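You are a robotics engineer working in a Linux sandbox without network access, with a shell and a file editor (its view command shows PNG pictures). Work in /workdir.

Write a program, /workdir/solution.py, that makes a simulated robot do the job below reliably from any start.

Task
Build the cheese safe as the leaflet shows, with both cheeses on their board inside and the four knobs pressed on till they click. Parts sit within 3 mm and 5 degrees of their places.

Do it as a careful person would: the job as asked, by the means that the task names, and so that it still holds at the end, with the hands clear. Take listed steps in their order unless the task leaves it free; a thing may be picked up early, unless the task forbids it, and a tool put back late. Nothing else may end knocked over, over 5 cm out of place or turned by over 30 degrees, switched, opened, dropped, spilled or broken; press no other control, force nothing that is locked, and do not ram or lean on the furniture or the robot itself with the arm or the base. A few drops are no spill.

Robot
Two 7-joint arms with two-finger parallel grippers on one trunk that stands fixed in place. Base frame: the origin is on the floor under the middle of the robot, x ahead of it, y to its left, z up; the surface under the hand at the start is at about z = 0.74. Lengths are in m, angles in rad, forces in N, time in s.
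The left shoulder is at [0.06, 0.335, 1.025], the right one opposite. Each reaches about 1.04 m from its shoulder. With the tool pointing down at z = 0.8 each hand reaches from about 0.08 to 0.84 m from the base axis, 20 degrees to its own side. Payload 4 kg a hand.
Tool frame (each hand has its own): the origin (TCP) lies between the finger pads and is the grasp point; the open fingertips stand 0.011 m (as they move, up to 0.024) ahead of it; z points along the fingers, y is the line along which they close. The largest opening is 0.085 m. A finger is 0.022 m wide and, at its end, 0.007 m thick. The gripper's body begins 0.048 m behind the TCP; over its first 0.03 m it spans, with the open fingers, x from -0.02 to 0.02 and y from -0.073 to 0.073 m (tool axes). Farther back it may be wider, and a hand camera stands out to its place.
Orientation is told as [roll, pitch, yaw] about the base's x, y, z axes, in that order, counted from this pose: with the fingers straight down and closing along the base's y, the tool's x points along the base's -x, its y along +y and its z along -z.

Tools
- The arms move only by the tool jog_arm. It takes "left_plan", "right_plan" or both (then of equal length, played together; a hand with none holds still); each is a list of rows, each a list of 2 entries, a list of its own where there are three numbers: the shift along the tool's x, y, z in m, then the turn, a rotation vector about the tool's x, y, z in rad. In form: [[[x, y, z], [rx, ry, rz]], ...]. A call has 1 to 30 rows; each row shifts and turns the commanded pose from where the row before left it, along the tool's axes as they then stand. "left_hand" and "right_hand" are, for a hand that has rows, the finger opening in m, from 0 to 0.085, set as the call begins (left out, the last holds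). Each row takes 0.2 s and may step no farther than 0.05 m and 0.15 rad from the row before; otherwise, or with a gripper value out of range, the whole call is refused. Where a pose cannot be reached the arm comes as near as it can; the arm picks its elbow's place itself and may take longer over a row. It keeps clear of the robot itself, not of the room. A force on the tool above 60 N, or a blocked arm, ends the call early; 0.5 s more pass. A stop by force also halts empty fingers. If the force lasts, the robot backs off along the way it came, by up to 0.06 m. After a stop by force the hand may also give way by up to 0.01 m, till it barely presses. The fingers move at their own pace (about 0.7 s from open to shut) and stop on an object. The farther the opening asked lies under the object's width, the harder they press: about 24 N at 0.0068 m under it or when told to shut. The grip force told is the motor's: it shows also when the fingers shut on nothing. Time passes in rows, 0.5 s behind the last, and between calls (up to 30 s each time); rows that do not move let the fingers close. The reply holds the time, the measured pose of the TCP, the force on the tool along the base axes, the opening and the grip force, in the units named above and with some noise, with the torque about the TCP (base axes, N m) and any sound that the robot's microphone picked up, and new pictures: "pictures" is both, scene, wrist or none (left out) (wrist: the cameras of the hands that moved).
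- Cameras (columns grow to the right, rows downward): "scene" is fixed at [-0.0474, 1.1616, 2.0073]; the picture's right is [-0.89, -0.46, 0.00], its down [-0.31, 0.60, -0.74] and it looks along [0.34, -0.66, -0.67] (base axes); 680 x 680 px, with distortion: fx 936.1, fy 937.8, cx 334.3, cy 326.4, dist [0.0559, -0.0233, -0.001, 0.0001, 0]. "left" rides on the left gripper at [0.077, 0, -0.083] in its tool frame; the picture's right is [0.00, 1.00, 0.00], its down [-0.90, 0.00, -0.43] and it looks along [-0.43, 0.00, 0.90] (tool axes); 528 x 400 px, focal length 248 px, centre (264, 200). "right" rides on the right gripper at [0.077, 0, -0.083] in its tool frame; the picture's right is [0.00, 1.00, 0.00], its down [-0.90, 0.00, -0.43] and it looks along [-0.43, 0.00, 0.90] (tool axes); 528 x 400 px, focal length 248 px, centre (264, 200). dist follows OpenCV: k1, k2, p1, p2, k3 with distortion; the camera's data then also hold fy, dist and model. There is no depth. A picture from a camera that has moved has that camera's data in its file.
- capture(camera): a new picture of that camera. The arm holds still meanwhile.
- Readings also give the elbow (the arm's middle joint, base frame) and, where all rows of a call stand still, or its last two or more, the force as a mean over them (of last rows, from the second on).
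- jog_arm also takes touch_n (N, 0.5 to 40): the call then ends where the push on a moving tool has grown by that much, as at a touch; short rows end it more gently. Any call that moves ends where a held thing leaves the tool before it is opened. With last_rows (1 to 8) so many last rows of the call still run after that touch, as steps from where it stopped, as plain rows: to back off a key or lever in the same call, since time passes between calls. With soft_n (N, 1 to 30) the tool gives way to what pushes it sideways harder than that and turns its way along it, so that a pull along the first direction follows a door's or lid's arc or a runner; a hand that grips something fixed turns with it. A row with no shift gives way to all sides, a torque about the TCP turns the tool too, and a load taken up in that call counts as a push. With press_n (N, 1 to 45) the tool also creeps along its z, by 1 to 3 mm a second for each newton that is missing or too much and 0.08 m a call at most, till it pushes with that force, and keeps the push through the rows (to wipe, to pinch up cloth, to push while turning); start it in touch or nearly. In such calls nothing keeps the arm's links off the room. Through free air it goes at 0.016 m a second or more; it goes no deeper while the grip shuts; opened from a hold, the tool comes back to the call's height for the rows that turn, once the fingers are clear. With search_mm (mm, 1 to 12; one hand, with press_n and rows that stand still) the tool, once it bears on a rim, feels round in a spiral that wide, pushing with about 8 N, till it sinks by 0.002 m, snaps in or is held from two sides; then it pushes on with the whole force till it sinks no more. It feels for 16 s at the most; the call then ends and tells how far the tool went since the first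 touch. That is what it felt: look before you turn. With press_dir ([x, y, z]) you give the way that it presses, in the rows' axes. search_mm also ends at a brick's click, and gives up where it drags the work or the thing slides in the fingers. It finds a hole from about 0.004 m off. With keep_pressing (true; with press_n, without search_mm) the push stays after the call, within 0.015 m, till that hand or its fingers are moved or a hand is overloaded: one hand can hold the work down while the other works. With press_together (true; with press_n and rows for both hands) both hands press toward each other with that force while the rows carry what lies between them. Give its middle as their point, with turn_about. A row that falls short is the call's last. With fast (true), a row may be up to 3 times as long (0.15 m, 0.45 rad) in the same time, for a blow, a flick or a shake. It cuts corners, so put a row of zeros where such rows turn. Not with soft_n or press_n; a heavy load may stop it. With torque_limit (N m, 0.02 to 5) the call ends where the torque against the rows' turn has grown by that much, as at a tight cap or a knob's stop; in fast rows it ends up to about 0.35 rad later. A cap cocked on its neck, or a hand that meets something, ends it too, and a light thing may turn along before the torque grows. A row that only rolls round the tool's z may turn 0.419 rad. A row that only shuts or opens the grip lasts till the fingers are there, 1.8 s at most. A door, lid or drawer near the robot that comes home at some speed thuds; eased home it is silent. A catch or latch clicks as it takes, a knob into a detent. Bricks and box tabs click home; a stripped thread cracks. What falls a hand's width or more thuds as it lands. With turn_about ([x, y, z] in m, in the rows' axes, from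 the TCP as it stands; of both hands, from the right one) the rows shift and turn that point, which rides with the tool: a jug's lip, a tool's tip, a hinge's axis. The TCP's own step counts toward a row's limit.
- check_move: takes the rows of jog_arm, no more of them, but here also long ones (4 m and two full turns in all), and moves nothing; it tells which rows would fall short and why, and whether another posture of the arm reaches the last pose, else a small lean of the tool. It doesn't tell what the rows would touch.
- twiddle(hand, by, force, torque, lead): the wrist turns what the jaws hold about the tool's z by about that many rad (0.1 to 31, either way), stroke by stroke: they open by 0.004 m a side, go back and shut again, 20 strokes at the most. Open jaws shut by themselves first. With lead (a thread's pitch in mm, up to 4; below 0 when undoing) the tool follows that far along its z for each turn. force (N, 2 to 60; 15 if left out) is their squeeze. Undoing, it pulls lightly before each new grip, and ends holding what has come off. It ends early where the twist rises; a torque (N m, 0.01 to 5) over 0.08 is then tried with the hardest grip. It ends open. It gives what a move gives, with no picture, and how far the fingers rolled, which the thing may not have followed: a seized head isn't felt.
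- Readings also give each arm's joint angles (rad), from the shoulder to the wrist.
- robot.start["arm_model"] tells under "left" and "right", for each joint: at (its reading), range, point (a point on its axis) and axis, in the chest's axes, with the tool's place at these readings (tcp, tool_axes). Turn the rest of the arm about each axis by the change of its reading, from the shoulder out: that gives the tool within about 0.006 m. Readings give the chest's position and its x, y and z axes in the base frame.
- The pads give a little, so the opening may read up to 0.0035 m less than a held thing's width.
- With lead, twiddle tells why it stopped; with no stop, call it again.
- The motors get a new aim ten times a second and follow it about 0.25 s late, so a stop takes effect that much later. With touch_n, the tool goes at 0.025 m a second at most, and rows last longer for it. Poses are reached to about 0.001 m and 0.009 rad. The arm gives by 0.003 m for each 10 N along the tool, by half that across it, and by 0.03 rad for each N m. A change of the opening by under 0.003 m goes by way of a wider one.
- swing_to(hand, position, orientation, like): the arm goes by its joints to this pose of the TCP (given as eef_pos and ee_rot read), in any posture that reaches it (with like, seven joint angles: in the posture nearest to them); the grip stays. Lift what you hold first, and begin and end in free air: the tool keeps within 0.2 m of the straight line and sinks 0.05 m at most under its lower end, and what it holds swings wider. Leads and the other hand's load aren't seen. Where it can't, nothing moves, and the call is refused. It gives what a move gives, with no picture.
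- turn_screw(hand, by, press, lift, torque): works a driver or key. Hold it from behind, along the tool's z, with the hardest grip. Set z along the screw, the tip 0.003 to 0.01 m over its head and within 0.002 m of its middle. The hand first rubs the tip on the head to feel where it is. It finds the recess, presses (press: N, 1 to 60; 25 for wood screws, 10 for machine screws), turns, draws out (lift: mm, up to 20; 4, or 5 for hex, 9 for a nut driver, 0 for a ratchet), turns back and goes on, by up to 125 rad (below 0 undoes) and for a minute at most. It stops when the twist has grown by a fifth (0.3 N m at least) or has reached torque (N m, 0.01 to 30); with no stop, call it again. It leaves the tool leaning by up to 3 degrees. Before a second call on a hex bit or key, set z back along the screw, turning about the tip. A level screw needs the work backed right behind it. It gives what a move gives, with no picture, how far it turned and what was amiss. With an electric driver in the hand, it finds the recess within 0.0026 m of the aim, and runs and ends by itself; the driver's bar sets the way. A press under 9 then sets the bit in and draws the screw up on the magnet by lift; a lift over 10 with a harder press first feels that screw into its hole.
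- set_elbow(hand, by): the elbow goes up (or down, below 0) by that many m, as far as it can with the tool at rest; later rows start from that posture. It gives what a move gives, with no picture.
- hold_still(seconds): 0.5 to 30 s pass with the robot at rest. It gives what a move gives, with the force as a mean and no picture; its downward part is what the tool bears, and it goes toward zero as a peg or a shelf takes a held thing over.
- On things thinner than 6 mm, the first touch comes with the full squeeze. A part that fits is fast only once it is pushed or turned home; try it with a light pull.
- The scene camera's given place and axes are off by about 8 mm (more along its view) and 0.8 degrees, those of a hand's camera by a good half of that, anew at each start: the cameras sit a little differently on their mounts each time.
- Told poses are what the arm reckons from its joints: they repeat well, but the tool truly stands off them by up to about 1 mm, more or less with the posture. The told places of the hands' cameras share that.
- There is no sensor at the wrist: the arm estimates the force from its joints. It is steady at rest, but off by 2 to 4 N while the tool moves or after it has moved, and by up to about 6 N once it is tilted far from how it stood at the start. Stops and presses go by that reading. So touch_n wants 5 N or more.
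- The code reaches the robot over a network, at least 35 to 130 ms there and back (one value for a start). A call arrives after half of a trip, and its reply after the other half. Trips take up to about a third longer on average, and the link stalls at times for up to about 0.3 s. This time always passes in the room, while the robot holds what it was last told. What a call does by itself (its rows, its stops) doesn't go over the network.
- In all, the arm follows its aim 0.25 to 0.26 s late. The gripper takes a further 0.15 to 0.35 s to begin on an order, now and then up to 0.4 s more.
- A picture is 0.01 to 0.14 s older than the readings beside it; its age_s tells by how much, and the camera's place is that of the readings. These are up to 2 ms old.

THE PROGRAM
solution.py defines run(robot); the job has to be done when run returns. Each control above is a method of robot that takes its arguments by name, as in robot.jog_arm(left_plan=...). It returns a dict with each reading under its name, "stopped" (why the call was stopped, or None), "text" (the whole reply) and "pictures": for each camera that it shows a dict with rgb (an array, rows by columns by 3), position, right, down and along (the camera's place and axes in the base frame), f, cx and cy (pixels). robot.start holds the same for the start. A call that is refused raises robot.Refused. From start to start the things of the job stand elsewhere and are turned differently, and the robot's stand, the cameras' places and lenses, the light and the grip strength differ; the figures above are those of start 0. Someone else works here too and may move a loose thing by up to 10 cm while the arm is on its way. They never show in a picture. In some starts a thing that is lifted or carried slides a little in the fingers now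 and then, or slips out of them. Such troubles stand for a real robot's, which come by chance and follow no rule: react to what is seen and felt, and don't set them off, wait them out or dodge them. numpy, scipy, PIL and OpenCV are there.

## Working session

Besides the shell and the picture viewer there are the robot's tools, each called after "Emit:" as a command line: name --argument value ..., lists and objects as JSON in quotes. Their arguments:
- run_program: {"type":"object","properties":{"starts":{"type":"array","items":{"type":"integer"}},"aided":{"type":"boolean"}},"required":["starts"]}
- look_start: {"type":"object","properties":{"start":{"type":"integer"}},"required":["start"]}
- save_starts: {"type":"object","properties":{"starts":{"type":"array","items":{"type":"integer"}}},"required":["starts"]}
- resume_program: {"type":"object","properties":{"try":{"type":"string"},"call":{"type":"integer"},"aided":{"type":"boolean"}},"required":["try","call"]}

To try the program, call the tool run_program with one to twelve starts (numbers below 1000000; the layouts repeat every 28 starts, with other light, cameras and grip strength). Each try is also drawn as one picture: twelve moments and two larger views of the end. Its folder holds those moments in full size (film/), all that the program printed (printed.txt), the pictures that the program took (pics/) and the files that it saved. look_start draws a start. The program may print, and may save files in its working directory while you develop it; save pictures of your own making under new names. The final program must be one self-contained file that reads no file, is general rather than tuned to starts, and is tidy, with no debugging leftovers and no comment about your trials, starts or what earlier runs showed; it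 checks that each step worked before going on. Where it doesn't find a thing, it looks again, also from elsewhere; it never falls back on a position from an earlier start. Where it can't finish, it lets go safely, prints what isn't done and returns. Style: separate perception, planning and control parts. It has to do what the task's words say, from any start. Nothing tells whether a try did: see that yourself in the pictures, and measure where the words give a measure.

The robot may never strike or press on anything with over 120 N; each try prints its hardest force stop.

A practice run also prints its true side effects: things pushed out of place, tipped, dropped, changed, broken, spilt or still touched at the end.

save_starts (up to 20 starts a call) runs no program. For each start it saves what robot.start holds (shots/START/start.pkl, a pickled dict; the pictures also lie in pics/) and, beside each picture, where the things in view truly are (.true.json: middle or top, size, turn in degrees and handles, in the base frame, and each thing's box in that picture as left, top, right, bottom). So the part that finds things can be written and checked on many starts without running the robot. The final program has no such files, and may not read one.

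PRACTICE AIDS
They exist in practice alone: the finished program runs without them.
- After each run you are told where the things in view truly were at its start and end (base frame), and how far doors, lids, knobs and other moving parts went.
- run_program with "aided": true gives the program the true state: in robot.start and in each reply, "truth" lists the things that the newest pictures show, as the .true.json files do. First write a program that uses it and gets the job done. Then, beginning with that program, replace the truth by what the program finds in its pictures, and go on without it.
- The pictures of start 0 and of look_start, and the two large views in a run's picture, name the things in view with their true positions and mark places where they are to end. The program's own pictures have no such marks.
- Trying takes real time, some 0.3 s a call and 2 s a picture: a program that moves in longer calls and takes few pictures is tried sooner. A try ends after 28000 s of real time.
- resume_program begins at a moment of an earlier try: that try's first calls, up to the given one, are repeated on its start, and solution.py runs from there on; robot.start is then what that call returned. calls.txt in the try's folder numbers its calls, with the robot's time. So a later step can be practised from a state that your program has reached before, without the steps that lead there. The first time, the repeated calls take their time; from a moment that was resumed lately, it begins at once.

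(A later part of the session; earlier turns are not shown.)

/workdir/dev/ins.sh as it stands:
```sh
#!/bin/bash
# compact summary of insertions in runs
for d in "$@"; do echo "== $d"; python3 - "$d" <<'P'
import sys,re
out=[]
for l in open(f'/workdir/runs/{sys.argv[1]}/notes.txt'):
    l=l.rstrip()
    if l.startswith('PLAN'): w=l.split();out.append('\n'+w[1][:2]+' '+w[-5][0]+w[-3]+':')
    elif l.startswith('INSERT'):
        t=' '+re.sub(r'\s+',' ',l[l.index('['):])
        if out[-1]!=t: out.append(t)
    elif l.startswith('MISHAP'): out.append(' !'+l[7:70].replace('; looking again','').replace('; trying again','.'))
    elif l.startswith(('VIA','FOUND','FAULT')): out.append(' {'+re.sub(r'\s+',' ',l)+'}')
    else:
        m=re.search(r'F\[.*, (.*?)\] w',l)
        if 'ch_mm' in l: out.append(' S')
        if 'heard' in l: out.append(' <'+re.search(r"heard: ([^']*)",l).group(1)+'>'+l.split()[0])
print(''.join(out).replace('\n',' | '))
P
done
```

Emit:
run_program --starts '[168,169,170,171,172,173,174,175,176,177,178,179]'

```text
start 168: the program ran to its end; ended at 933 s after 304 calls; force stops 0; side effects: none; picture: runs/032_start168/film.png
truly, at the start (base frame, m): cheese safe base middle [0.496, -0.152, 0.757], turned -88.0 degrees; corner post middle [0.493, 0.169, 0.811], turned -94.0 degrees; corner post middle [0.489, 0.119, 0.811], turned -94.0 degrees; corner post middle [0.486, 0.069, 0.811], turned -94.0 degrees; corner post middle [0.483, 0.019, 0.811], turned -94.0 degrees; short gauze panel middle [0.561, -0.377, 0.792], turned -95.0 degrees; short gauze panel middle [0.601, -0.381, 0.792], turned -95.0 degrees; long gauze panel middle [0.641, -0.384, 0.792], turned -95.0 degrees; long gauze panel middle [0.681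, -0.388, 0.792], turned -95.0 degrees; cheese board middle [0.66, -0.07, 0.758], turned 85.0 degrees; small goat cheese middle [0.845, -0.498, 0.755], turned 128.0 degrees; small goat cheese middle [0.7, -0.565, 0.755], turned 81.0 degrees; cheese safe roof middle [0.643, 0.126, 0.761], turned -85.0 degrees; wooden knob middle [0.852, 0.199, 0.753], turned -37.0 degrees; wooden knob middle [0.755, 0.292, 0.753], turned 162.0 degrees; wooden knob middle [0.653, 0.399, 0.753], turned -153.0 degrees
truly, at the end (base frame, m): cheese safe base middle [0.496, -0.152, 0.757], turned -88.0 degrees; corner post middle [0.555, -0.23, 0.816], turned 92.0 degrees; corner post middle [0.549, -0.07, 0.816], turned -178.0 degrees; corner post middle [0.438, -0.074, 0.816], turned -88.0 degrees; corner post middle [0.443, -0.234, 0.816], turned 2.0 degrees; short gauze panel middle [0.499, -0.231, 0.813], turned -178.0 degrees; cheese board middle [0.497, -0.151, 0.787], turned 92.0 degrees; small goat cheese middle [0.498, -0.186, 0.793], turned 173.0 degrees; cheese safe roof middle [0.497, -0.152, 0.88], turned -88.0 degrees; wooden knob middle [0.438, -0.074, 0.882], turned -35.0 degrees; wooden knob middle [0.555, -0.23, 0.882], turned 134.0 degrees; wooden knob middle [0.443, -0.234, 0.882], turned 119.0 degrees; wooden knob middle [0.549, -0.07, 0.882], turned 81.0 degrees
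26 the board slipped out; looking again
304 the cheese safe is built
304 calls 304 real 863 cpu 128

start 169: the program ran to its end; ended at 973 s after 318 calls; force stops 0; side effects: none; picture: runs/032_start169/film.png
truly, at the start (base frame, m): cheese safe base middle [0.692, -0.174, 0.757], turned 10.0 degrees; corner post middle [0.575, 0.221, 0.811], turned -90.0 degrees; corner post middle [0.575, 0.171, 0.811], turned -90.0 degrees; corner post middle [0.575, 0.121, 0.811], turned -90.0 degrees; corner post middle [0.574, 0.071, 0.811], turned -90.0 degrees; short gauze panel middle [0.694, -0.398, 0.792], turned -98.0 degrees; short gauze panel middle [0.734, -0.404, 0.792], turned -98.0 degrees; long gauze panel middle [0.774, -0.41, 0.792], turned -98.0 degrees; long gauze panel middle [0.813, -0.415, 0.792], turned -98.0 degrees; cheese board middle [0.509, -0.167, 0.758], turned 95.0 degrees; small goat cheese middle [0.722, -0.646, 0.755], turned 20.0 degrees; small goat cheese middle [0.505, -0.384, 0.755], turned -161.0 degrees; cheese safe roof middle [0.698, 0.089, 0.761], turned -89.0 degrees; wooden knob middle [0.578, -0.049, 0.753], turned 71.0 degrees; wooden knob middle [0.813, 0.046, 0.753], turned -4.0 degrees; wooden knob middle [0.497, 0.102, 0.753], turned 6.0 degrees
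truly, at the end (base frame, m): cheese safe base middle [0.625, -0.19, 0.757], turned 10.0 degrees; corner post middle [0.537, -0.148, 0.817], turned -80.0 degrees; corner post middle [0.556, -0.259, 0.816], turned 10.0 degrees; short gauze panel middle [0.547, -0.204, 0.813], turned -80.0 degrees; long gauze panel middle [0.635, -0.245, 0.813], turned -170.0 degrees; cheese board middle [0.625, -0.192, 0.787], turned 10.0 degrees; cheese safe roof middle [0.625, -0.189, 0.88], turned -170.0 degrees; wooden knob middle [0.556, -0.259, 0.882], turned -46.0 degrees; wooden knob middle [0.537, -0.148, 0.882], turned 21.0 degrees; wooden knob middle [0.714, -0.232, 0.882], turned -14.0 degrees; wooden knob middle [0.695, -0.121, 0.882], turned -130.0 degrees
262 the knob isn't where it was; looking again
318 the cheese safe is built
318 calls 318 real 926 cpu 142

start 170: the program ran to its end; ended at 809 s after 275 calls; force stops 0; side effects: none; picture: runs/032_start170/film.png
truly, at the start (base frame, m): cheese safe base middle [0.612, -0.201, 0.757], turned -149.0 degrees; corner post middle [0.509, 0.12, 0.811], turned -96.0 degrees; corner post middle [0.503, 0.071, 0.811], turned -96.0 degrees; corner post middle [0.498, 0.021, 0.811], turned -96.0 degrees; corner post middle [0.493, -0.029, 0.811], turned -96.0 degrees; short gauze panel middle [0.595, -0.438, 0.792], turned -89.0 degrees; short gauze panel middle [0.635, -0.437, 0.792], turned -89.0 degrees; long gauze panel middle [0.675, -0.437, 0.792], turned -89.0 degrees; long gauze panel middle [0.715, -0.437, 0.792], turned -89.0 degrees; cheese board middle [0.479, -0.502, 0.758], turned -44.0 degrees; small goat cheese middle [0.648, -0.64, 0.755], turned 114.0 degrees; small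 goat cheese middle [0.455, -0.37, 0.755], turned 135.0 degrees; cheese safe roof middle [0.719, 0.06, 0.761], turned -81.0 degrees; wooden knob middle [0.409, 0.039, 0.753], turned 75.0 degrees; wooden knob middle [0.673, 0.203, 0.753], turned 47.0 degrees; wooden knob middle [0.867, 0.132, 0.753], turned -115.0 degrees
truly, at the end (base frame, m): cheese safe base middle [0.612, -0.201, 0.757], turned -149.0 degrees; corner post middle [0.652, -0.112, 0.816], turned -149.0 degrees; corner post middle [0.515, -0.195, 0.817], turned -58.0 degrees; corner post middle [0.573, -0.29, 0.816], turned 31.0 degrees; short gauze panel middle [0.544, -0.243, 0.813], turned -58.0 degrees; long gauze panel middle [0.642, -0.249, 0.813], turned 31.0 degrees; long gauze panel middle [0.583, -0.153, 0.813], turned 31.0 degrees; cheese board middle [0.612, -0.201, 0.787], turned 31.0 degrees; small goat cheese middle [0.582, -0.219, 0.793], turned 151.0 degrees; cheese safe roof middle [0.612, -0.201, 0.88], turned -149.0 degrees; wooden knob middle [0.71, -0.207, 0.882], turned 46.0 degrees; wooden knob middle [0.652, -0.112, 0.882], turned 19.0 degrees; wooden knob middle [0.515, -0.195, 0.882], turned -142.0 degrees; wooden knob middle [0.573, -0.29, 0.882], turned -1.0 degrees
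275 the cheese safe is built
275 calls 275 real 787 cpu 93

start 171: the program ran to its end; ended at 813 s after 274 calls; force stops 0; side effects: none; picture: runs/032_start171/film.png
truly, at the start (base frame, m): cheese safe base middle [0.617, -0.151, 0.757], turned -87.0 degrees; corner post middle [0.444, 0.149, 0.811], turned -76.0 degrees; corner post middle [0.456, 0.1, 0.811], turned -76.0 degrees; corner post middle [0.468, 0.052, 0.811], turned -76.0 degrees; corner post middle [0.48, 0.003, 0.811], turned -76.0 degrees; short gauze panel middle [0.54, -0.364, 0.792], turned -93.0 degrees; short gauze panel middle [0.58, -0.366, 0.792], turned -93.0 degrees; long gauze panel middle [0.62, -0.368, 0.792], turned -93.0 degrees; long gauze panel middle [0.659, -0.37, 0.792], turned -93.0 degrees; cheese board middle [0.427, -0.319, 0.758], turned 152.0 degrees; small goat cheese middle [0.556, -0.559, 0.755], turned 3.0 degrees; small goat cheese middle [0.771, -0.558, 0.755], turned -121.0 degrees; cheese safe roof middle [0.632, 0.138, 0.761], turned -78.0 degrees; wooden knob middle [0.452, 0.292, 0.753], turned 76.0 degrees; wooden knob middle [0.471, 0.211, 0.753], turned -70.0 degrees; wooden knob middle [0.636, 0.363, 0.753], turned -140.0 degrees
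truly, at the end (base frame, m): cheese safe base middle [0.617, -0.151, 0.757], turned -87.0 degrees; corner post middle [0.558, -0.074, 0.816], turned -87.0 degrees; corner post middle [0.565, -0.234, 0.816], turned 2.0 degrees; short gauze panel middle [0.621, -0.231, 0.813], turned 3.0 degrees; long gauze panel middle [0.562, -0.154, 0.813], turned 93.0 degrees; cheese safe roof middle [0.618, -0.15, 0.88], turned -87.0 degrees; wooden knob middle [0.67, -0.068, 0.882], turned 18.0 degrees; wooden knob middle [0.677, -0.228, 0.882], turned -113.0 degrees; wooden knob middle [0.558, -0.074, 0.882], turned -152.0 degrees; wooden knob middle [0.565, -0.234, 0.882], turned -46.0 degrees; panel holder middle [0.6, -0.367, 0.754], turned -93.0 degrees
274 the cheese safe is built
274 calls 274 real 814 cpu 116

start 172: the program ran to its end; ended at 1288 s after 388 calls; force stops 0; side effects: none; picture: runs/032_start172/film.png
truly, at the start (base frame, m): cheese safe base middle [0.493, -0.034, 0.757], turned 5.0 degrees; corner post middle [0.494, 0.304, 0.811], turned -115.0 degrees; corner post middle [0.473, 0.259, 0.811], turned -115.0 degrees; corner post middle [0.452, 0.214, 0.811], turned -115.0 degrees; corner post middle [0.431, 0.168, 0.811], turned -115.0 degrees; short gauze panel middle [0.599, -0.247, 0.792], turned -79.0 degrees; short gauze panel middle [0.638, -0.239, 0.792], turned -79.0 degrees; long gauze panel middle [0.678, -0.231, 0.792], turned -79.0 degrees; long gauze panel middle [0.717, -0.224, 0.792], turned -79.0 degrees; cheese board middle [0.478, -0.283, 0.758], turned -138.0 degrees; small goat cheese middle [0.617, -0.5, 0.755], turned -75.0 degrees; small goat cheese middle [0.614, -0.383, 0.755], turned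 4.0 degrees; cheese safe roof middle [0.637, 0.251, 0.761], turned -91.0 degrees; wooden knob middle [0.773, 0.468, 0.753], turned -56.0 degrees; wooden knob middle [0.423, 0.392, 0.753], turned 165.0 degrees; wooden knob middle [0.787, 0.37, 0.753], turned 156.0 degrees
truly, at the end (base frame, m): cheese safe base middle [0.493, -0.034, 0.757], turned 5.0 degrees; corner post middle [0.408, 0.015, 0.816], turned -87.0 degrees; corner post middle [0.568, 0.028, 0.816], turned -175.0 degrees; corner post middle [0.418, -0.096, 0.816], turned 5.0 degrees; short gauze panel middle [0.572, -0.029, 0.813], turned 95.0 degrees; short gauze panel middle [0.413, -0.041, 0.813], turned 95.0 degrees; long gauze panel middle [0.498, -0.09, 0.813], turned 5.0 degrees; long gauze panel middle [0.488, 0.021, 0.813], turned 5.0 degrees; cheese board middle [0.494, -0.035, 0.787], turned -175.0 degrees; small goat cheese middle [0.527, -0.032, 0.793], turned -41.0 degrees; small goat cheese middle [0.459, -0.038, 0.793], turned 38.0 degrees; cheese safe roof middle [0.493, -0.034, 0.88], turned -175.0 degrees; wooden knob middle [0.418, -0.096, 0.882], turned 150.0 degrees; wooden knob middle [0.568, 0.028, 0.882], turned 139.0 degrees; wooden knob middle [0.408, 0.015, 0.882], turned 85.0 degrees; wooden knob middle [0.577, -0.084, 0.882], turned -27.0 degrees
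20 the board isn't where it was; looking again
70 the cheese fell out of the fingers; looking again
304 the knob fell out of the fingers; looking again
326 the knob needs a closer look; looking again
388 the cheese safe is built
388 calls 388 real 1129 cpu 220

start 173: the program ran to its end; ended at 947 s after 291 calls; force stops 0; side effects: none; picture: runs/032_start173/film.png
truly, at the start (base frame, m): cheese safe base middle [0.442, -0.137, 0.757], turned -179.0 degrees; corner post middle [0.428, 0.241, 0.811], turned -84.0 degrees; corner post middle [0.434, 0.191, 0.811], turned -84.0 degrees; corner post middle [0.439, 0.142, 0.811], turned -84.0 degrees; corner post middle [0.444, 0.092, 0.811], turned -84.0 degrees; short gauze panel middle [0.519, -0.359, 0.792], turned -77.0 degrees; short gauze panel middle [0.558, -0.35, 0.792], turned -77.0 degrees; long gauze panel middle [0.597, -0.341, 0.792], turned -77.0 degrees; long gauze panel middle [0.636, -0.332, 0.792], turned -77.0 degrees; cheese board middle [0.632, -0.543, 0.758], turned -139.0 degrees; small goat cheese middle [0.386, -0.541, 0.755], turned -28.0 degrees; small goat cheese middle [0.738, -0.42, 0.755], turned -28.0 degrees; cheese safe roof middle [0.586, 0.191, 0.761], turned -84.0 degrees; wooden knob middle [0.507, 0.356, 0.753], turned 40.0 degrees; wooden knob middle [0.613, 0.343, 0.753], turned 143.0 degrees; wooden knob middle [0.528, 0.037, 0.753], turned -59.0 degrees
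truly, at the end (base frame, m): cheese safe base middle [0.442, -0.137, 0.757], turned -179.0 degrees; corner post middle [0.523, -0.192, 0.817], turned 91.0 degrees; corner post middle [0.52, -0.079, 0.816], turned -179.0 degrees; corner post middle [0.361, -0.083, 0.817], turned -89.0 degrees; corner post middle [0.363, -0.195, 0.816], turned 2.0 degrees; long gauze panel middle [0.444, -0.193, 0.813], turned 1.0 degrees; long gauze panel middle [0.44, -0.082, 0.813], turned 1.0 degrees; cheese board middle [0.441, -0.138, 0.787], turned -179.0 degrees; small goat cheese middle [0.475, -0.137, 0.793], turned 18.0 degrees; small goat cheese middle [0.407, -0.138, 0.793], turned -12.0 degrees; cheese safe roof middle [0.442, -0.137, 0.88], turned -179.0 degrees; wooden knob middle [0.361, -0.083, 0.882], turned 11.0 degrees; wooden knob middle [0.363, -0.195, 0.882], turned 114.0 degrees; wooden knob middle [0.523, -0.192, 0.882], turned -102.0 degrees; wooden knob middle [0.52, -0.079, 0.882], turned 13.0 degrees; panel holder middle [0.577, -0.346, 0.754], turned -77.0 degrees
291 the cheese safe is built
291 calls 291 real 987 cpu 216

start 174: the program ran to its end; ended at 819 s after 283 calls; force stops 0; side effects: none; picture: runs/032_start174/film.png
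truly, at the start (base frame, m): cheese safe base middle [0.582, -0.146, 0.757], turned 83.0 degrees; corner post middle [0.517, 0.218, 0.811], turned -95.0 degrees; corner post middle [0.512, 0.168, 0.811], turned -95.0 degrees; corner post middle [0.508, 0.119, 0.811], turned -95.0 degrees; corner post middle [0.503, 0.069, 0.811], turned -95.0 degrees; short gauze panel middle [0.602, -0.371, 0.792], turned -90.0 degrees; short gauze panel middle [0.642, -0.371, 0.792], turned -90.0 degrees; long gauze panel middle [0.682, -0.371, 0.792], turned -90.0 degrees; long gauze panel middle [0.722, -0.371, 0.792], turned -90.0 degrees; cheese board middle [0.475, -0.372, 0.758], turned -126.0 degrees; small goat cheese middle [0.613, -0.597, 0.755], turned 148.0 degrees; small goat cheese middle [0.828, -0.538, 0.755], turned -100.0 degrees; cheese safe roof middle [0.656, 0.199, 0.761], turned 102.0 degrees; wooden knob middle [0.78, 0.346, 0.753], turned 114.0 degrees; wooden knob middle [0.792, 0.111, 0.753], turned 47.0 degrees; wooden knob middle [0.917, 0.113, 0.753], turned 70.0 degrees
truly, at the end (base frame, m): cheese safe base middle [0.582, -0.146, 0.757], turned 83.0 degrees; corner post middle [0.536, -0.06, 0.816], turned -97.0 degrees; corner post middle [0.648, -0.073, 0.816], turned 173.0 degrees; corner post middle [0.517, -0.219, 0.816], turned -7.0 degrees; short gauze panel middle [0.591, -0.067, 0.813], turned -7.0 degrees; short gauze panel middle [0.573, -0.226, 0.813], turned -7.0 degrees; long gauze panel middle [0.638, -0.152, 0.813], turned 83.0 degrees; long gauze panel middle [0.526, -0.14, 0.813], turned 83.0 degrees; cheese board middle [0.582, -0.147, 0.787], turned -97.0 degrees; small goat cheese middle [0.586, -0.113, 0.793], turned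 -114.0 degrees; small goat cheese middle [0.578, -0.18, 0.793], turned 148.0 degrees; cheese safe roof middle [0.583, -0.147, 0.88], turned 83.0 degrees; wooden knob middle [0.648, -0.073, 0.882], turned 92.0 degrees; wooden knob middle [0.536, -0.06, 0.882], turned -20.0 degrees; wooden knob middle [0.518, -0.219, 0.882], turned -12.0 degrees; wooden knob middle [0.629, -0.232, 0.882], turned 50.0 degrees
283 the cheese safe is built
283 calls 283 real 687 cpu 74

start 175: the program ran to its end; ended at 777 s after 271 calls; force stops 0; side effects: none; picture: runs/032_start175/film.png
truly, at the start (base frame, m): cheese safe base middle [0.652, -0.229, 0.757], turned -177.0 degrees; corner post middle [0.504, 0.1, 0.811], turned -118.0 degrees; corner post middle [0.481, 0.056, 0.811], turned -118.0 degrees; corner post middle [0.457, 0.012, 0.811], turned -118.0 degrees; corner post middle [0.434, -0.032, 0.811], turned -118.0 degrees; short gauze panel middle [0.555, -0.444, 0.792], turned -109.0 degrees; short gauze panel middle [0.593, -0.458, 0.792], turned -109.0 degrees; long gauze panel middle [0.631, -0.471, 0.792], turned -109.0 degrees; long gauze panel middle [0.668, -0.484, 0.792], turned -109.0 degrees; cheese board middle [0.441, -0.237, 0.758], turned -79.0 degrees; small goat cheese middle [0.754, -0.67, 0.755], turned 119.0 degrees; small goat cheese middle [0.451, -0.355, 0.755], turned 173.0 degrees; cheese safe roof middle [0.713, 0.091, 0.761], turned 2.0 degrees; wooden knob middle [0.726, 0.314, 0.753], turned -168.0 degrees; wooden knob middle [0.566, 0.314, 0.753], turned 45.0 degrees; wooden knob middle [0.518, 0.203, 0.753], turned 56.0 degrees
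truly, at the end (base frame, m): cheese safe base middle [0.652, -0.229, 0.757], turned -177.0 degrees; corner post middle [0.735, -0.281, 0.816], turned 93.0 degrees; corner post middle [0.57, -0.176, 0.816], turned -87.0 degrees; corner post middle [0.575, -0.288, 0.816], turned 3.0 degrees; short gauze panel middle [0.572, -0.233, 0.813], turned -87.0 degrees; long gauze panel middle [0.655, -0.284, 0.813], turned -177.0 degrees; cheese board middle [0.652, -0.228, 0.787], turned 3.0 degrees; cheese safe roof middle [0.652, -0.229, 0.88], turned 3.0 degrees; wooden knob middle [0.57, -0.176, 0.882], turned 105.0 degrees; wooden knob middle [0.575, -0.288, 0.882], turned 18.0 degrees; wooden knob middle [0.735, -0.281, 0.882], turned 14.0 degrees; wooden knob middle [0.73, -0.169, 0.882], turned 16.0 degrees; panel holder middle [0.612, -0.464, 0.754], turned -109.0 degrees
271 the cheese safe is built
271 calls 271 real 732 cpu 93

start 176: the program ran to its end; ended at 1162 s after 380 calls; force stops 0; side effects: none; picture: runs/032_start176/film.png
truly, at the start (base frame, m): cheese safe base middle [0.673, -0.156, 0.757], turned -91.0 degrees; corner post middle [0.525, 0.181, 0.811], turned -105.0 degrees; corner post middle [0.513, 0.133, 0.811], turned -105.0 degrees; corner post middle [0.5, 0.085, 0.811], turned -105.0 degrees; corner post middle [0.487, 0.036, 0.811], turned -105.0 degrees; short gauze panel middle [0.604, -0.41, 0.792], turned -82.0 degrees; short gauze panel middle [0.644, -0.405, 0.792], turned -82.0 degrees; long gauze panel middle [0.683, -0.399, 0.792], turned -82.0 degrees; long gauze panel middle [0.723, -0.394, 0.792], turned -82.0 degrees; cheese board middle [0.495, -0.381, 0.758], turned -49.0 degrees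; small goat cheese middle [0.503, -0.559, 0.755], turned -130.0 degrees; small goat cheese middle [0.76, -0.574, 0.755], turned -43.0 degrees; cheese safe roof middle [0.699, 0.084, 0.761], turned 86.0 degrees; wooden knob middle [0.618, 0.243, 0.753], turned -179.0 degrees; wooden knob middle [0.815, 0.19, 0.753], turned -3.0 degrees; wooden knob middle [0.744, 0.318, 0.753], turned 67.0 degrees
truly, at the end (base frame, m): cheese safe base middle [0.673, -0.156, 0.757], turned -91.0 degrees; corner post middle [0.73, -0.077, 0.817], turned 180.0 degrees; corner post middle [0.729, -0.237, 0.816], turned 90.0 degrees; corner post middle [0.618, -0.076, 0.816], turned -91.0 degrees; corner post middle [0.617, -0.236, 0.817], turned -1.0 degrees; short gauze panel middle [0.674, -0.077, 0.813], turned 0.0 degrees; short gauze panel middle [0.673, -0.236, 0.813], turned 0.0 degrees; long gauze panel middle [0.73, -0.156, 0.813], turned -90.0 degrees; long gauze panel middle [0.617, -0.157, 0.813], turned 90.0 degrees; cheese board middle [0.674, -0.156, 0.787], turned -91.0 degrees; small goat cheese middle [0.674, -0.122, 0.793], turned -25.0 degrees; small goat cheese middle [0.674, -0.19, 0.793], turned 35.0 degrees; cheese safe roof middle [0.674, -0.156, 0.88], turned 89.0 degrees; wooden knob middle [0.617, -0.236, 0.882], turned 59.0 degrees; wooden knob middle [0.73, -0.077, 0.882], turned 11.0 degrees; wooden knob middle [0.729, -0.237, 0.882], turned 23.0 degrees
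51 the cheese isn't where it was; looking again
247 the knob fell out of the fingers; looking again
296 the knob didn't click; looking again
380 the cheese safe is built
380 calls 380 real 949 cpu 138

start 177: the program ran to its end; ended at 972 s after 311 calls; force stops 0; side effects: none; picture: runs/032_start177/film.png
truly, at the start (base frame, m): cheese safe base middle [0.611, -0.113, 0.757], turned 84.0 degrees; corner post middle [0.431, 0.241, 0.811], turned -86.0 degrees; corner post middle [0.434, 0.191, 0.811], turned -86.0 degrees; corner post middle [0.438, 0.141, 0.811], turned -86.0 degrees; corner post middle [0.442, 0.091, 0.811], turned -86.0 degrees; short gauze panel middle [0.59, -0.335, 0.792], turned -90.0 degrees; short gauze panel middle [0.63, -0.335, 0.792], turned -90.0 degrees; long gauze panel middle [0.67, -0.335, 0.792], turned -90.0 degrees; long gauze panel middle [0.71, -0.335, 0.792], turned -90.0 degrees; cheese board middle [0.448, -0.36, 0.758], turned -170.0 degrees; small goat cheese middle [0.789, -0.523, 0.755], turned -105.0 degrees; small goat cheese middle [0.621, -0.499, 0.755], turned 13.0 degrees; cheese safe roof middle [0.626, 0.111, 0.761], turned 167.0 degrees; wooden knob middle [0.699, 0.291, 0.753], turned 115.0 degrees; wooden knob middle [0.666, 0.353, 0.753], turned -111.0 degrees; wooden knob middle [0.49, 0.339, 0.753], turned 56.0 degrees
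truly, at the end (base frame, m): cheese safe base middle [0.611, -0.113, 0.757], turned 84.0 degrees; corner post middle [0.659, -0.198, 0.816], turned 84.0 degrees; corner post middle [0.563, -0.028, 0.816], turned -95.0 degrees; corner post middle [0.547, -0.187, 0.816], turned -6.0 degrees; short gauze panel middle [0.603, -0.192, 0.813], turned -6.0 degrees; long gauze panel middle [0.556, -0.107, 0.813], turned 84.0 degrees; cheese safe roof middle [0.611, -0.113, 0.88], turned 84.0 degrees; wooden knob middle [0.547, -0.187, 0.882], turned 64.0 degrees; wooden knob middle [0.675, -0.039, 0.882], turned -118.0 degrees; wooden knob middle [0.563, -0.028, 0.882], turned 51.0 degrees; wooden knob middle [0.659, -0.198, 0.882], turned 158.0 degrees
68 the post fell out of the fingers; looking again
311 the cheese safe is built
311 calls 311 real 935 cpu 146

start 178: the program ran to its end; ended at 782 s after 274 calls; force stops 0; side effects: none; picture: runs/032_start178/film.png
truly, at the start (base frame, m): cheese safe base middle [0.574, -0.156, 0.757], turned 150.0 degrees; corner post middle [0.494, 0.197, 0.811], turned -89.0 degrees; corner post middle [0.495, 0.147, 0.811], turned -89.0 degrees; corner post middle [0.496, 0.097, 0.811], turned -89.0 degrees; corner post middle [0.497, 0.047, 0.811], turned -89.0 degrees; short gauze panel middle [0.621, -0.432, 0.792], turned -84.0 degrees; short gauze panel middle [0.661, -0.428, 0.792], turned -84.0 degrees; long gauze panel middle [0.701, -0.423, 0.792], turned -84.0 degrees; long gauze panel middle [0.741, -0.419, 0.792], turned -84.0 degrees; cheese board middle [0.43, -0.531, 0.758], turned -106.0 degrees; small goat cheese middle [0.456, -0.358, 0.755], turned 23.0 degrees; small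 goat cheese middle [0.573, -0.689, 0.755], turned -91.0 degrees; cheese safe roof middle [0.627, 0.101, 0.761], turned -88.0 degrees; wooden knob middle [0.8, 0.23, 0.753], turned -143.0 degrees; wooden knob middle [0.797, 0.158, 0.753], turned 178.0 degrees; wooden knob middle [0.814, 0.288, 0.753], turned 29.0 degrees
truly, at the end (base frame, m): cheese safe base middle [0.574, -0.156, 0.757], turned 150.0 degrees; corner post middle [0.615, -0.245, 0.816], turned 60.0 degrees; corner post middle [0.533, -0.068, 0.816], turned -120.0 degrees; corner post middle [0.477, -0.164, 0.817], turned -30.0 degrees; short gauze panel middle [0.505, -0.116, 0.813], turned 60.0 degrees; long gauze panel middle [0.546, -0.204, 0.813], turned -30.0 degrees; cheese board middle [0.574, -0.155, 0.787], turned -30.0 degrees; small goat cheese middle [0.544, -0.138, 0.793], turned 9.0 degrees; cheese safe roof middle [0.575, -0.156, 0.88], turned -30.0 degrees; wooden knob middle [0.533, -0.068, 0.882], turned -174.0 degrees; wooden knob middle [0.477, -0.164, 0.882], turned 177.0 degrees; wooden knob middle [0.615, -0.245, 0.882], turned -1.0 degrees; wooden knob middle [0.671, -0.147, 0.882], turned -12.0 degrees
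274 the cheese safe is built
274 calls 274 real 694 cpu 81

start 179: the program ran to its end; ended at 1223 s after 379 calls; force stops 0; side effects: none; picture: runs/032_start179/film.png
truly, at the start (base frame, m): cheese safe base middle [0.476, -0.045, 0.757], turned 179.0 degrees; corner post middle [0.459, 0.238, 0.811], turned -97.0 degrees; corner post middle [0.454, 0.188, 0.811], turned -97.0 degrees; corner post middle [0.448, 0.138, 0.811], turned -97.0 degrees; corner post middle [0.442, 0.089, 0.811], turned -97.0 degrees; short gauze panel middle [0.582, -0.343, 0.792], turned -87.0 degrees; short gauze panel middle [0.622, -0.341, 0.792], turned -87.0 degrees; long gauze panel middle [0.662, -0.338, 0.792], turned -87.0 degrees; long gauze panel middle [0.702, -0.336, 0.792], turned -87.0 degrees; cheese board middle [0.399, -0.243, 0.758], turned -64.0 degrees; small goat cheese middle [0.511, -0.21, 0.755], turned -125.0 degrees; small goat cheese middle [0.457, -0.412, 0.755], turned -75.0 degrees; cheese safe roof middle [0.594, 0.198, 0.761], turned -90.0 degrees; wooden knob middle [0.55, 0.406, 0.753], turned 145.0 degrees; wooden knob middle [0.381, 0.089, 0.753], turned -78.0 degrees; wooden knob middle [0.752, 0.156, 0.753], turned -63.0 degrees
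truly, at the end (base frame, m): cheese safe base middle [0.476, -0.045, 0.757], turned 179.0 degrees; corner post middle [0.555, -0.102, 0.816], turned 89.0 degrees; corner post middle [0.556, 0.009, 0.816], turned 179.0 degrees; corner post middle [0.396, 0.011, 0.816], turned -91.0 degrees; corner post middle [0.395, -0.1, 0.817], turned -1.0 degrees; short gauze panel middle [0.396, -0.044, 0.813], turned 89.0 degrees; long gauze panel middle [0.477, 0.011, 0.813], turned -1.0 degrees; long gauze panel middle [0.475, -0.101, 0.813], turned 0.0 degrees; cheese board middle [0.476, -0.046, 0.787], turned -1.0 degrees; small goat cheese middle [0.509, -0.046, 0.793], turned -125.0 degrees; small goat cheese middle [0.441, -0.045, 0.793], turned -46.0 degrees; cheese safe roof middle [0.475, -0.045, 0.88], turned 179.0 degrees; wooden knob middle [0.556, 0.009, 0.882], turned 114.0 degrees; wooden knob middle [0.395, -0.1, 0.882], turned -26.0 degrees; wooden knob middle [0.396, 0.011, 0.882], turned -64.0 degrees; wooden knob middle [0.555, -0.102, 0.882], turned -123.0 degrees
291 the knob doesn't go in; trying again
295 the knob isn't to be made out in the hand; trying again
298 the knob isn't to be made out in the hand; trying again
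302 the knob isn't to be made out in the hand; trying again
304 the knob isn't to be made out in the hand; trying again
306 the knob isn't to be made out in the hand; trying again
310 the knob can't be put in; looking again
335 the knob needs a closer look; looking again
379 the cheese safe is built
379 calls 379 real 1193 cpu 215
```

```bash
cd /workdir/dev; rm -rf src_v6; cp -r src src_v6; ls ../runs/032_start176 | head; for s in 172 176 179; do ./ins.sh 032_start$s | sed 's/.*| ro /ro /' | cut -c1-1500; done
```

```text
calls.txt
film
film.png
fits.pkl
log.pkl
notes.txt
pics
printed.txt
solution.py
== 032_start172
ro l0: [ 0.6 -0.6 1.3] | kn l0: <snap>282 [ 0.9 -0. 1.2] | kn l0: <snap>294 [ 0.9 -0.4 1.5] | kn l5: !the knob fell out of the fingers {FOUND knob True [0.739 0.422 0.75 ] tilt 81 fallen True holder None} | kn l80: {VIA None [0.519 0.127 0.749] tilt 1.4} [-0.2 -0.7 -0.4] !the knob needs a closer look {FOUND knob True [0.531 0.12 0.75 ] tilt 81 fallen True holder None} | kn l60: {VIA None [0.53 0.12 0.74] tilt 0.0} [-0.1 0.1 1. ] | kn r0: <snap>368 [ 0.3 -0.5 1.1] | kn l5: <snap>384 [ 1. -0.8 1.7] !the cheese safe is built
== 032_start176
ro r10: [1.3 0.6 1.7] | kn r15: <thud>246 !the knob fell out of the fingers {FOUND knob True [0.679 0.014 0.751] tilt 100 fallen True holder None} {FOUND knob True [0.68 0.014 0.751] tilt 100 fallen True holder None} | kn l20: <snap>279 [ 1.1 -0.5 1.8] | kn l35: [ 1.9 -2.2 2.2] !the knob didn't click | kn r0: <snap>310 [0.2 0.6 0.8] | kn l35: <snap>326 [-0.6 -0.5 0.5] {VIA poke knob left [-0.106 0.028 0. ]} {FOUND knob True [0.571 0.045 0.75 ] tilt 77 fallen True holder None} | kn l65: {VIA None [ 0.49 -0.06 0.739] tilt 0.0} [-0.1 -0.1 3. ] | kn r0: <snap>376 [1.2 0.4 1.2] !the cheese safe is built
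== 032_start179
ro l0: [ 0.2 -0.2 1.2] | kn l0: <snap>240 [1. 0.5 0.3] | kn r0: <snap>257 [0.6 0.1 0.4] | kn l0: <snap>273 [-0.8 -0.6 0.5] | kn r-10: !the knob doesn't go in. !the knob isn't to be made out in the hand. !the knob isn't to be made out in the hand. !the knob isn't to be made out in the hand. !the knob isn't to be made out in the hand. !the knob isn't to be made out in the hand. !the knob can't be put in {FOUND knob True [ 0.659 -0.097 0.75 ] tilt 80 fallen True holder None} | kn r70: {VIA None [0.538 0.096 0.749] tilt 1.4} [0.1 0.2 0.3] !the knob needs a closer look {FOUND knob True [0.55 0.099 0.751] tilt 80 fallen True holder None} | kn l60: {VIA None [0.55 0.1 0.74] tilt 0.0} [ 0.4 -0.1 0.3] | kn r0: <snap>375 [ 0.8 -0.9 1.1] !the cheese safe is built
```

View /workdir/runs/032_start179/film.png

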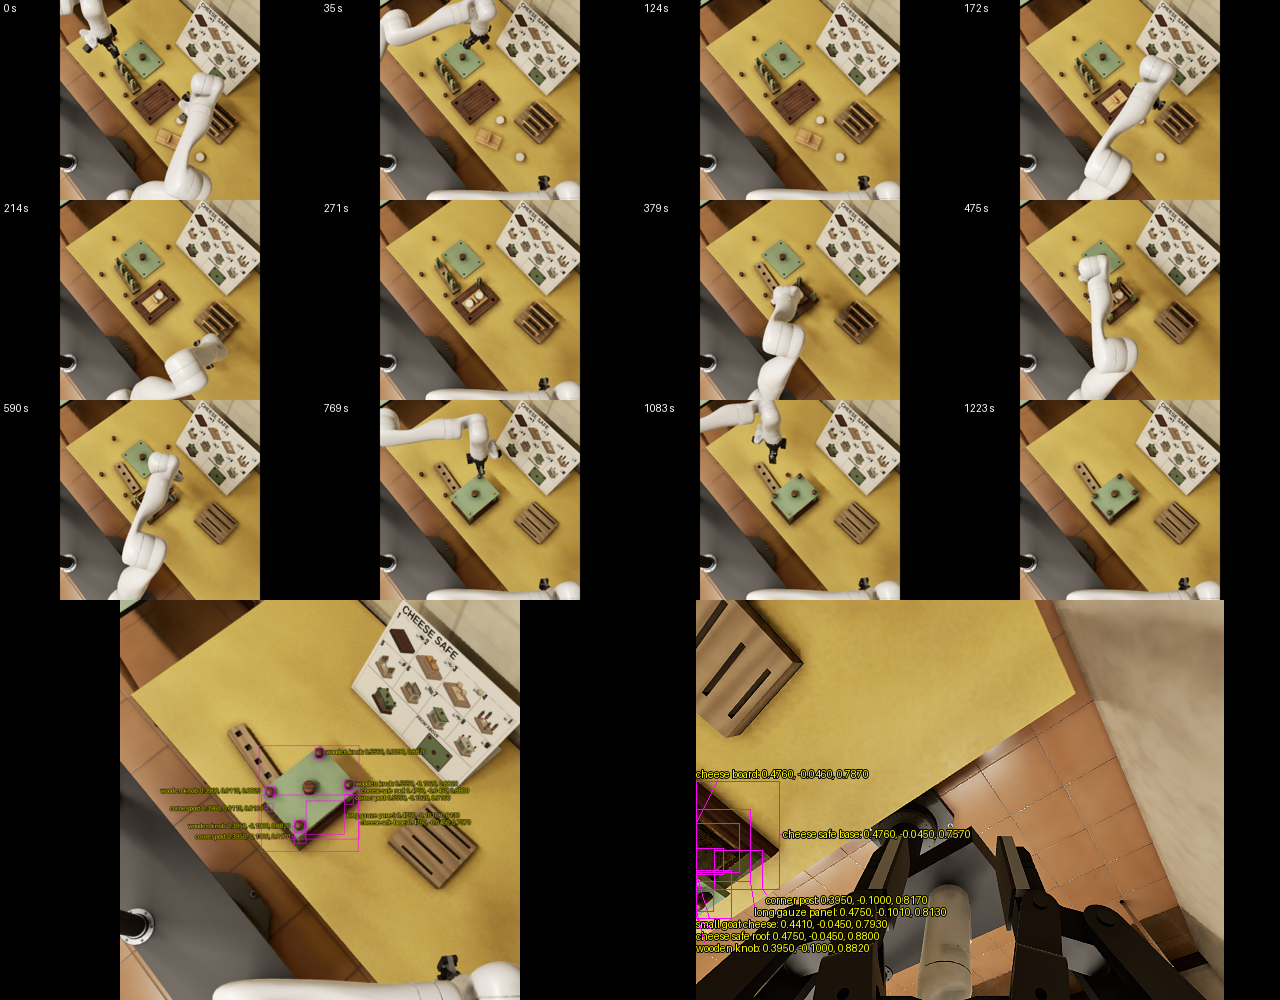

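```bash
cd /workdir/dev; sed -n '/^280 /,/^311 /p' ../runs/032_start179/notes.txt | grep -v "fit base\|fit post" | cut -c1-165
```

```text
280 jog r t902 r1 p[0.3774, 0.0905, 0.7942] F[0.3, 0.3, 0.1] w0.0448 g0.0 q3 -0.70   
281 jog r t904 r2 p[0.3775, 0.0906, 0.7672] F[1.0, -1.0, -1.6] w0.0448 g0.1 q3 -0.68 uch_n=10 wrist  
     fit knob+0 v1 0.75/67 d[ 0.4 -0.7 -0.1] r[-0. -0. -0.]
     fit knob+0 v1 0.75/67 d[ 0.4 -0.7 -0.1] r[-0. -0. -0.]
282 jog r t905 r2 p[0.3809, 0.09, 0.7666] F[0.1, -0.8, -0.4] w0.0448 g0.0 q3 -0.68   
283 jog r t908 r6 p[0.3806, 0.0907, 0.7673] F[0.5, -0.8, -0.7] w0.0229 g44.6 q3 -0.67 _hand=0  
284 jog r t909 r6 p[0.3806, 0.0906, 0.7922] F[-0.3, 0.2, -2.6] w0.0229 g44.4 q3 -0.69   
285 jog r t914 r20 p[0.3938, -0.0988, 0.9476] F[1.4, -0.6, -2.2] w0.0229 g44.9 q3 -0.74 wrist  
     fit knob+0 v1 0.80/55 d[-0.1 -0.2  0.1] r[ 2. -2. -0.]
     HOLD d[-0.  -0.2  0.1] r[ 2. -4. -0.]
286 jog r t916 r3 p[0.3936, -0.0969, 0.9232] F[-0.6, 0.0, -1.5] w0.0229 g45.4 q3 -0.72 uch_n=8 wrist  
     fit knob+0 v1 0.80/54 d[-0.1 -0.2  0.1] r[-5. -1.  0.]
     HOLD d[-0.1 -0.5  0.3] r[-3. -5.  0.]
287 jog r t918 r3 p[0.3931, -0.0968, 0.9115] F[0.6, -0.8, -0.6] w0.0229 g45.5 q3 -0.72 uch_n=8 wrist  
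     fit knob+0 v1 0.73/55 d[0.4 0.3 0. ] r[ 1.  1. -0.]
     HOLD d[ 0.3 -0.1  0.3] r[-2. -4.  0.]
288 jog r t919 r2 p[0.3949, -0.0965, 0.9107] F[-0.5, -0.7, 0.0] w0.0229 g44.9 q3 -0.71   
289 jog r t920 r3 p[0.3952, -0.0967, 0.9066] F[0.3, -0.3, 0.5] w0.0229 g45.1 q3 -0.73 uch_n=7 stopped in row 1 (right hand): TOUCH 
290 jog r t922 r3 p[0.3956, -0.096, 0.9063] F[1.8, 0.1, -0.5] w0.0229 g44.5 q3 -0.72 uch_n=10 stopped in row 1 (right hand): TOUCH 
291 jog r t922 r1 p[0.3949, -0.0965, 0.9062] F[2.2, 1.5, 0.2] w0.0229 g45.4 q3 -0.72 wrist  
     fit knob+0 v1 0.18/28 d[-1.1 -1.3  0.3] r[ 2. -2. -0.]
     fit knob+0 v1 0.41/55 d[-0.1 -1.4  1. ] r[ 2. -1.  0.]
MISHAP the knob doesn't go in; trying again
292 jog r t924 r3 p[0.3949, -0.0967, 0.9235] F[0.6, 0.3, -2.6] w0.0229 g44.8 q3 -0.74   
293 jog r t925 r3 p[0.394, -0.0976, 0.9479] F[1.4, -1.6, -3.8] w0.0229 g44.9 q3 -0.75 wrist  
294 swi l t931 r0 p[0.5216, 0.0282, 1.0282] F[-0.1, 0.2, 2.0] w0.0448 g0.0 q3 -0.04   
295 jog l t932 r1 p[0.5217, 0.0283, 1.0282] F[0.3, -0.7, 1.5] w0.0448 g0.0 q3 -0.04 wrist  
     fit knob+0 v2 0.25/115 d[-1.3  0.  -0.5] r[64. -1. -0.]
MISHAP the knob isn't to be made out in the hand; trying again
296 jog r t934 r2 p[0.3939, -0.0976, 0.9532] F[0.6, -0.7, -2.9] w0.0229 g44.5 q3 -0.75   
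297 jog r t935 r4 p[0.3939, -0.0978, 0.9479] F[1.8, -0.9, -1.4] w0.0229 g44.9 q3 -0.75 wrist  
298 jog l t936 r1 p[0.5217, 0.0284, 1.0281] F[-0.7, 0.5, 0.2] w0.0448 g0.0 q3 -0.04 wrist  
     fit knob+0 v2 0.26/113 d[-1.4 -0.2 -0.6] r[55. -1. -0.]
MISHAP the knob isn't to be made out in the hand; trying again
299 jog r t938 r2 p[0.3933, -0.0976, 0.9531] F[1.5, -0.9, -2.0] w0.0229 g44.7 q3 -0.75   
300 swi l t945 r0 p[0.3596, 0.5602, 1.0802] F[0.0, 0.1, 0.9] w0.0448 g0.0 q3 0.05   
301 jog r t949 r19 p[0.6512, -0.0999, 0.8846] F[0.9, -0.8, -1.3] w0.0229 g44.5 q3 -0.35 wrist  
     fit knob+0 v1 0.41/49 d[-1.7  0.1 -0.6] r[82. -7. -1.]
     HOLD d[-1.4 -0.  -0.3] r[ 80. -10.  -1.]
302 jog r t954 r5 p[0.6521, -0.0988, 0.781] F[0.2, -0.7, -1.0] w0.0229 g45.3 q3 -0.33 uch_n=8 wrist  
     fit knob+0 v1 0.34/54 d[0.7 0.3 0.4] r[6. 0. 0.]
MISHAP the knob isn't to be made out in the hand; trying again
303 jog r t955 r2 p[0.6519, -0.0988, 0.7864] F[0.4, 0.0, -3.0] w0.0229 g45.4 q3 -0.33   
304 jog r t956 r3 p[0.6526, -0.0985, 0.809] F[0.2, -1.3, -0.7] w0.0229 g44.6 q3 -0.33 wrist  
     fit knob+0 v1 0.29/52 d[0.4 1.  0.1] r[-62.  -0.   0.]
MISHAP the knob isn't to be made out in the hand; trying again
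305 jog r t957 r2 p[0.6522, -0.0987, 0.8139] F[0.6, -0.6, -1.4] w0.0229 g44.8 q3 -0.33   
306 jog r t959 r4 p[0.6521, -0.0985, 0.8088] F[0.9, 0.1, -1.3] w0.0229 g44.4 q3 -0.33 wrist  
     fit knob+0 v1 0.35/53 d[0.1 0.3 0.2] r[ 9. -1. -0.]
MISHAP the knob isn't to be made out in the hand; trying again
307 jog r t960 r2 p[0.652, -0.0985, 0.8139] F[0.5, 0.0, -3.1] w0.0229 g44.4 q3 -0.33   
308 jog r t962 r4 p[0.6527, -0.0986, 0.7687] F[-1.1, -0.8, 2.4] w0.0229 g44.9 q3 -0.32 uch_n=6  
309 jog r t964 r5 p[0.6528, -0.0983, 0.7667] F[-0.6, -0.5, -1.9] w0.0448 g0.0 q3 -0.32 _hand=0.045  
310 jog r t966 r4 p[0.6525, -0.0976, 0.8263] F[0.3, -1.6, -2.6] w0.0448 g0.0 q3 -0.32 wrist  
MISHAP the knob can't be put in; looking again
311 jog r t968 r10 p[0.6868, -0.0688, 0.9519] F[0.3, -0.9, -2.3] w0.0848 g0.0 q3 -0.38 _hand=0.085  
```

```bash
cd /workdir/dev; sed -n '/^283 /,/^298 /p' ../runs/032_start176/notes.txt | grep -v "fit base" | cut -c1-165;  sed -n '/^313 /,/^328 /p' ../runs/032_start176/notes.txt | grep -v "fit base" | cut -c1-165
```

```text
283 jog l t862 r5 p[0.735, 0.3212, 0.8107] F[1.5, 0.0, -0.8] w0.0448 g0.1 q3 -0.01 uch_n=12 wrist  
     fit knob+0 v1 0.99/28 d[ 1.9 -2.  -0.1] r[0. 0. 0.]
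     fit knob+0 v1 0.99/28 d[ 2.  -2.  -0.1] r[0. 0. 0.]
284 jog l t863 r1 p[0.737, 0.3191, 0.7911] F[0.8, 0.3, 0.0] w0.0448 g0.1 q3 0.01   
285 jog l t865 r2 p[0.7372, 0.3189, 0.7676] F[-1.2, -0.7, 0.4] w0.0448 g0.0 q3 0.03 uch_n=10 wrist  
     fit knob+0 v1 0.75/28 d[ 0.1 -0.2 -0.3] r[ 0. -0.  0.]
     fit knob+0 v1 0.75/28 d[ 0.1 -0.2 -0.3] r[-0. -0.  0.]
286 jog l t867 r6 p[0.7372, 0.319, 0.7677] F[-0.9, -0.7, 0.6] w0.0224 g35.9 q3 0.03 _hand=0  
287 jog l t868 r6 p[0.7372, 0.3191, 0.7931] F[-0.5, -0.5, -3.2] w0.0224 g35.9 q3 0.01   
288 jog l t875 r30 p[0.7254, -0.2125, 0.9474] F[2.4, -1.6, -1.0] w0.022 g35.7 q3 -0.31   
289 jog l t876 r2 p[0.7249, -0.2306, 0.947] F[1.4, -1.6, -1.7] w0.022 g36.1 q3 -0.32 wrist  
     fit post+0 v1 0.00/0 d[0. 0. 0.] r[-0.  0. -0.]
     fit knob+0 v1 0.95/17 d[-0.9 -0.6 -0.6] r[-2.  0.  0.]
     HOLD d[-1.3 -0.6 -0.9] r[-2.  4.  0.]
290 jog l t878 r3 p[0.7257, -0.2319, 0.9214] F[0.9, -1.4, -0.9] w0.022 g35.7 q3 -0.31 uch_n=8 wrist  
     fit post+0 v1 0.00/0 d[0. 0. 0.] r[0. 0. 0.]
     fit knob+0 v1 0.95/17 d[ 0.1 -0.   0.2] r[-0.  0.  0.]
     HOLD d[-1.2 -0.6 -0.7] r[-2.  4.  0.]
291 jog l t880 r3 p[0.7251, -0.2322, 0.9103] F[1.9, -2.4, -2.2] w0.022 g36.1 q3 -0.31 uch_n=8 wrist  
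     fit post+0 v1 0.00/0 d[0. 0. 0.] r[-0. -0.  0.]
     fit knob+0 v1 0.81/18 d[-0.2 -0.2  0.2] r[-1.  0.  0.]
     HOLD d[-1.4 -0.9 -0.5] r[-4.  4.  0.]
292 jog l t881 r2 p[0.7239, -0.2316, 0.9117] F[2.8, -2.3, -3.1] w0.022 g36.0 q3 -0.31   
293 jog l t882 r3 p[0.7249, -0.2333, 0.9083] F[1.1, -1.2, -2.2] w0.022 g35.6 q3 -0.30 uch_n=7 stopped in row 2 (left hand): TOUCH 
294 jog l t884 r3 p[0.7256, -0.234, 0.8984] F[-1.1, -0.8, 6.5] w0.022 g35.9 q3 -0.30 uch_n=10  
INSERT knob off [ 1.9 -2.2  2.2]
295 jog l t887 r5 p[0.7256, -0.2344, 0.8984] F[1.1, -0.8, -1.2] w0.0452 g0.1 q3 -0.30 _hand=0.045  
296 jog l t888 r4 p[0.725, -0.2338, 0.9422] F[1.5, -1.9, -2.9] w0.0452 g0.0 q3 -0.30 wrist  
     fit knob+0 v1 0.96/28 d[0.5 0.5 0. ] r[-1.  1.  0.]
     fit knob+0 v1 0.96/28 d[0.5 0.5 0.3] r[-1.  2.  0.]
MISHAP the knob didn't click; looking again
PLAN knob right pitch 0 cost 0.27h18
297 jog l t892 r3 p[0.7256, -0.2345, 0.9887] F[0.2, -0.9, -2.4] w0.0452 g0.0 q3 -0.31   
298 swi l t896 r0 p[0.359, 0.5605, 1.0804] F[2.5, -2.1, -1.8] w0.0452 g0.0 q3 0.02   
313 jog r t929 r2 p[0.7295, -0.2355, 0.9888] F[1.3, 0.2, -1.9] w0.0448 g0.0 q3 -0.21   
314 swi r t933 r0 p[0.3599, -0.5603, 1.0796] F[-0.6, 0.6, 0.7] w0.0448 g0.2 q3 0.04   
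315 jog l t938 r22 p[0.8886, 0.0613, 1.0768] F[2.2, 0.1, -3.4] w0.0452 g0.0 q3 -0.44 _hand=0.045  
316 jog l t949 r8 p[0.8885, 0.0628, 0.8081] F[1.4, -1.5, 1.4] w0.0452 g0.1 q3 -0.43 uch_n=12 wrist  
     fit knob+0 v1 0.97/32 d[ 1.2 -0.3 -0.1] r[0. 0. 0.]
     fit knob+0 v1 0.97/32 d[ 1.2 -0.3 -0.1] r[0. 0. 0.]
317 jog l t950 r1 p[0.8907, 0.0622, 0.7906] F[1.0, -1.4, -0.8] w0.0452 g0.2 q3 -0.43   
318 jog l t952 r2 p[0.8891, 0.0626, 0.7642] F[0.5, -0.3, 1.3] w0.0452 g0.1 q3 -0.43 uch_n=10 wrist  
     fit knob+0 v1 0.84/29 d[ 0.1 -0.1 -0.1] r[0. 0. 0.]
     fit knob+0 v1 0.84/29 d[ 0.1 -0.1 -0.1] r[0. 0. 0.]
319 jog l t953 r2 p[0.8909, 0.0604, 0.7681] F[0.8, 0.1, -0.2] w0.0452 g0.1 q3 -0.44   
320 jog l t955 r6 p[0.8909, 0.0606, 0.768] F[1.1, 0.0, 0.0] w0.0224 g35.6 q3 -0.44 _hand=0  
321 jog l t957 r6 p[0.8914, 0.0611, 0.7935] F[1.8, -1.5, -1.4] w0.0224 g36.1 q3 -0.43   
322 jog l t962 r25 p[0.6159, -0.0672, 0.9456] F[1.8, 0.4, -1.2] w0.0224 g35.8 q3 -0.78 wrist  
     fit post+0 v1 0.00/0 d[0. 0. 0.] r[-0. -0. -0.]
     fit knob+0 v1 0.90/20 d[-0.5 -0.8 -0.3] r[-1.  0.  0.]
     HOLD d[-0.7 -0.8 -0.3] r[-1. -1.  0.]
323 jog l t965 r3 p[0.616, -0.0675, 0.9208] F[0.4, -0.4, 0.2] w0.0224 g35.3 q3 -0.78 uch_n=8 wrist  
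     fit post+0 v1 0.00/0 d[ 0. -0. -0.] r[-0. -0. -0.]
     fit knob+0 v1 0.91/20 d[ 0.   0.1 -0. ] r[ 0. -0. -0.]
     HOLD d[-0.7 -0.7 -0.3] r[-1. -1.  0.]
324 jog l t966 r3 p[0.6165, -0.0677, 0.9086] F[0.6, -0.6, 0.3] w0.0224 g35.9 q3 -0.77 uch_n=8 wrist  
     fit post+0 v1 0.00/0 d[0. 0. 0.] r[0. 0. 0.]
     fit knob+0 v1 0.86/20 d[-0.1 -0.1  0.1] r[-1.  0.  0.]
     HOLD d[-0.9 -0.8 -0.2] r[-1. -1.  0.]
325 jog l t967 r2 p[0.6178, -0.0686, 0.9108] F[1.2, -1.2, -0.4] w0.0224 g35.8 q3 -0.78   
326 jog l t969 r3 p[0.6173, -0.0689, 0.8975] F[0.8, -1.1, 1.2] w0.0224 g35.4 q3 -0.77 uch_n=7 stopped in row 2 (left hand): TOUCH ['heard: snap']
INSERT knob off [-0.6 -0.5  0.5]
327 jog l t971 r5 p[0.6173, -0.0689, 0.8976] F[1.1, -1.3, -0.2] w0.0448 g0.1 q3 -0.77 _hand=0.045  
328 jog l t972 r4 p[0.6178, -0.0694, 0.9512] F[1.4, 0.4, -0.2] w0.0448 g0.0 q3 -0.78 wrist  
```

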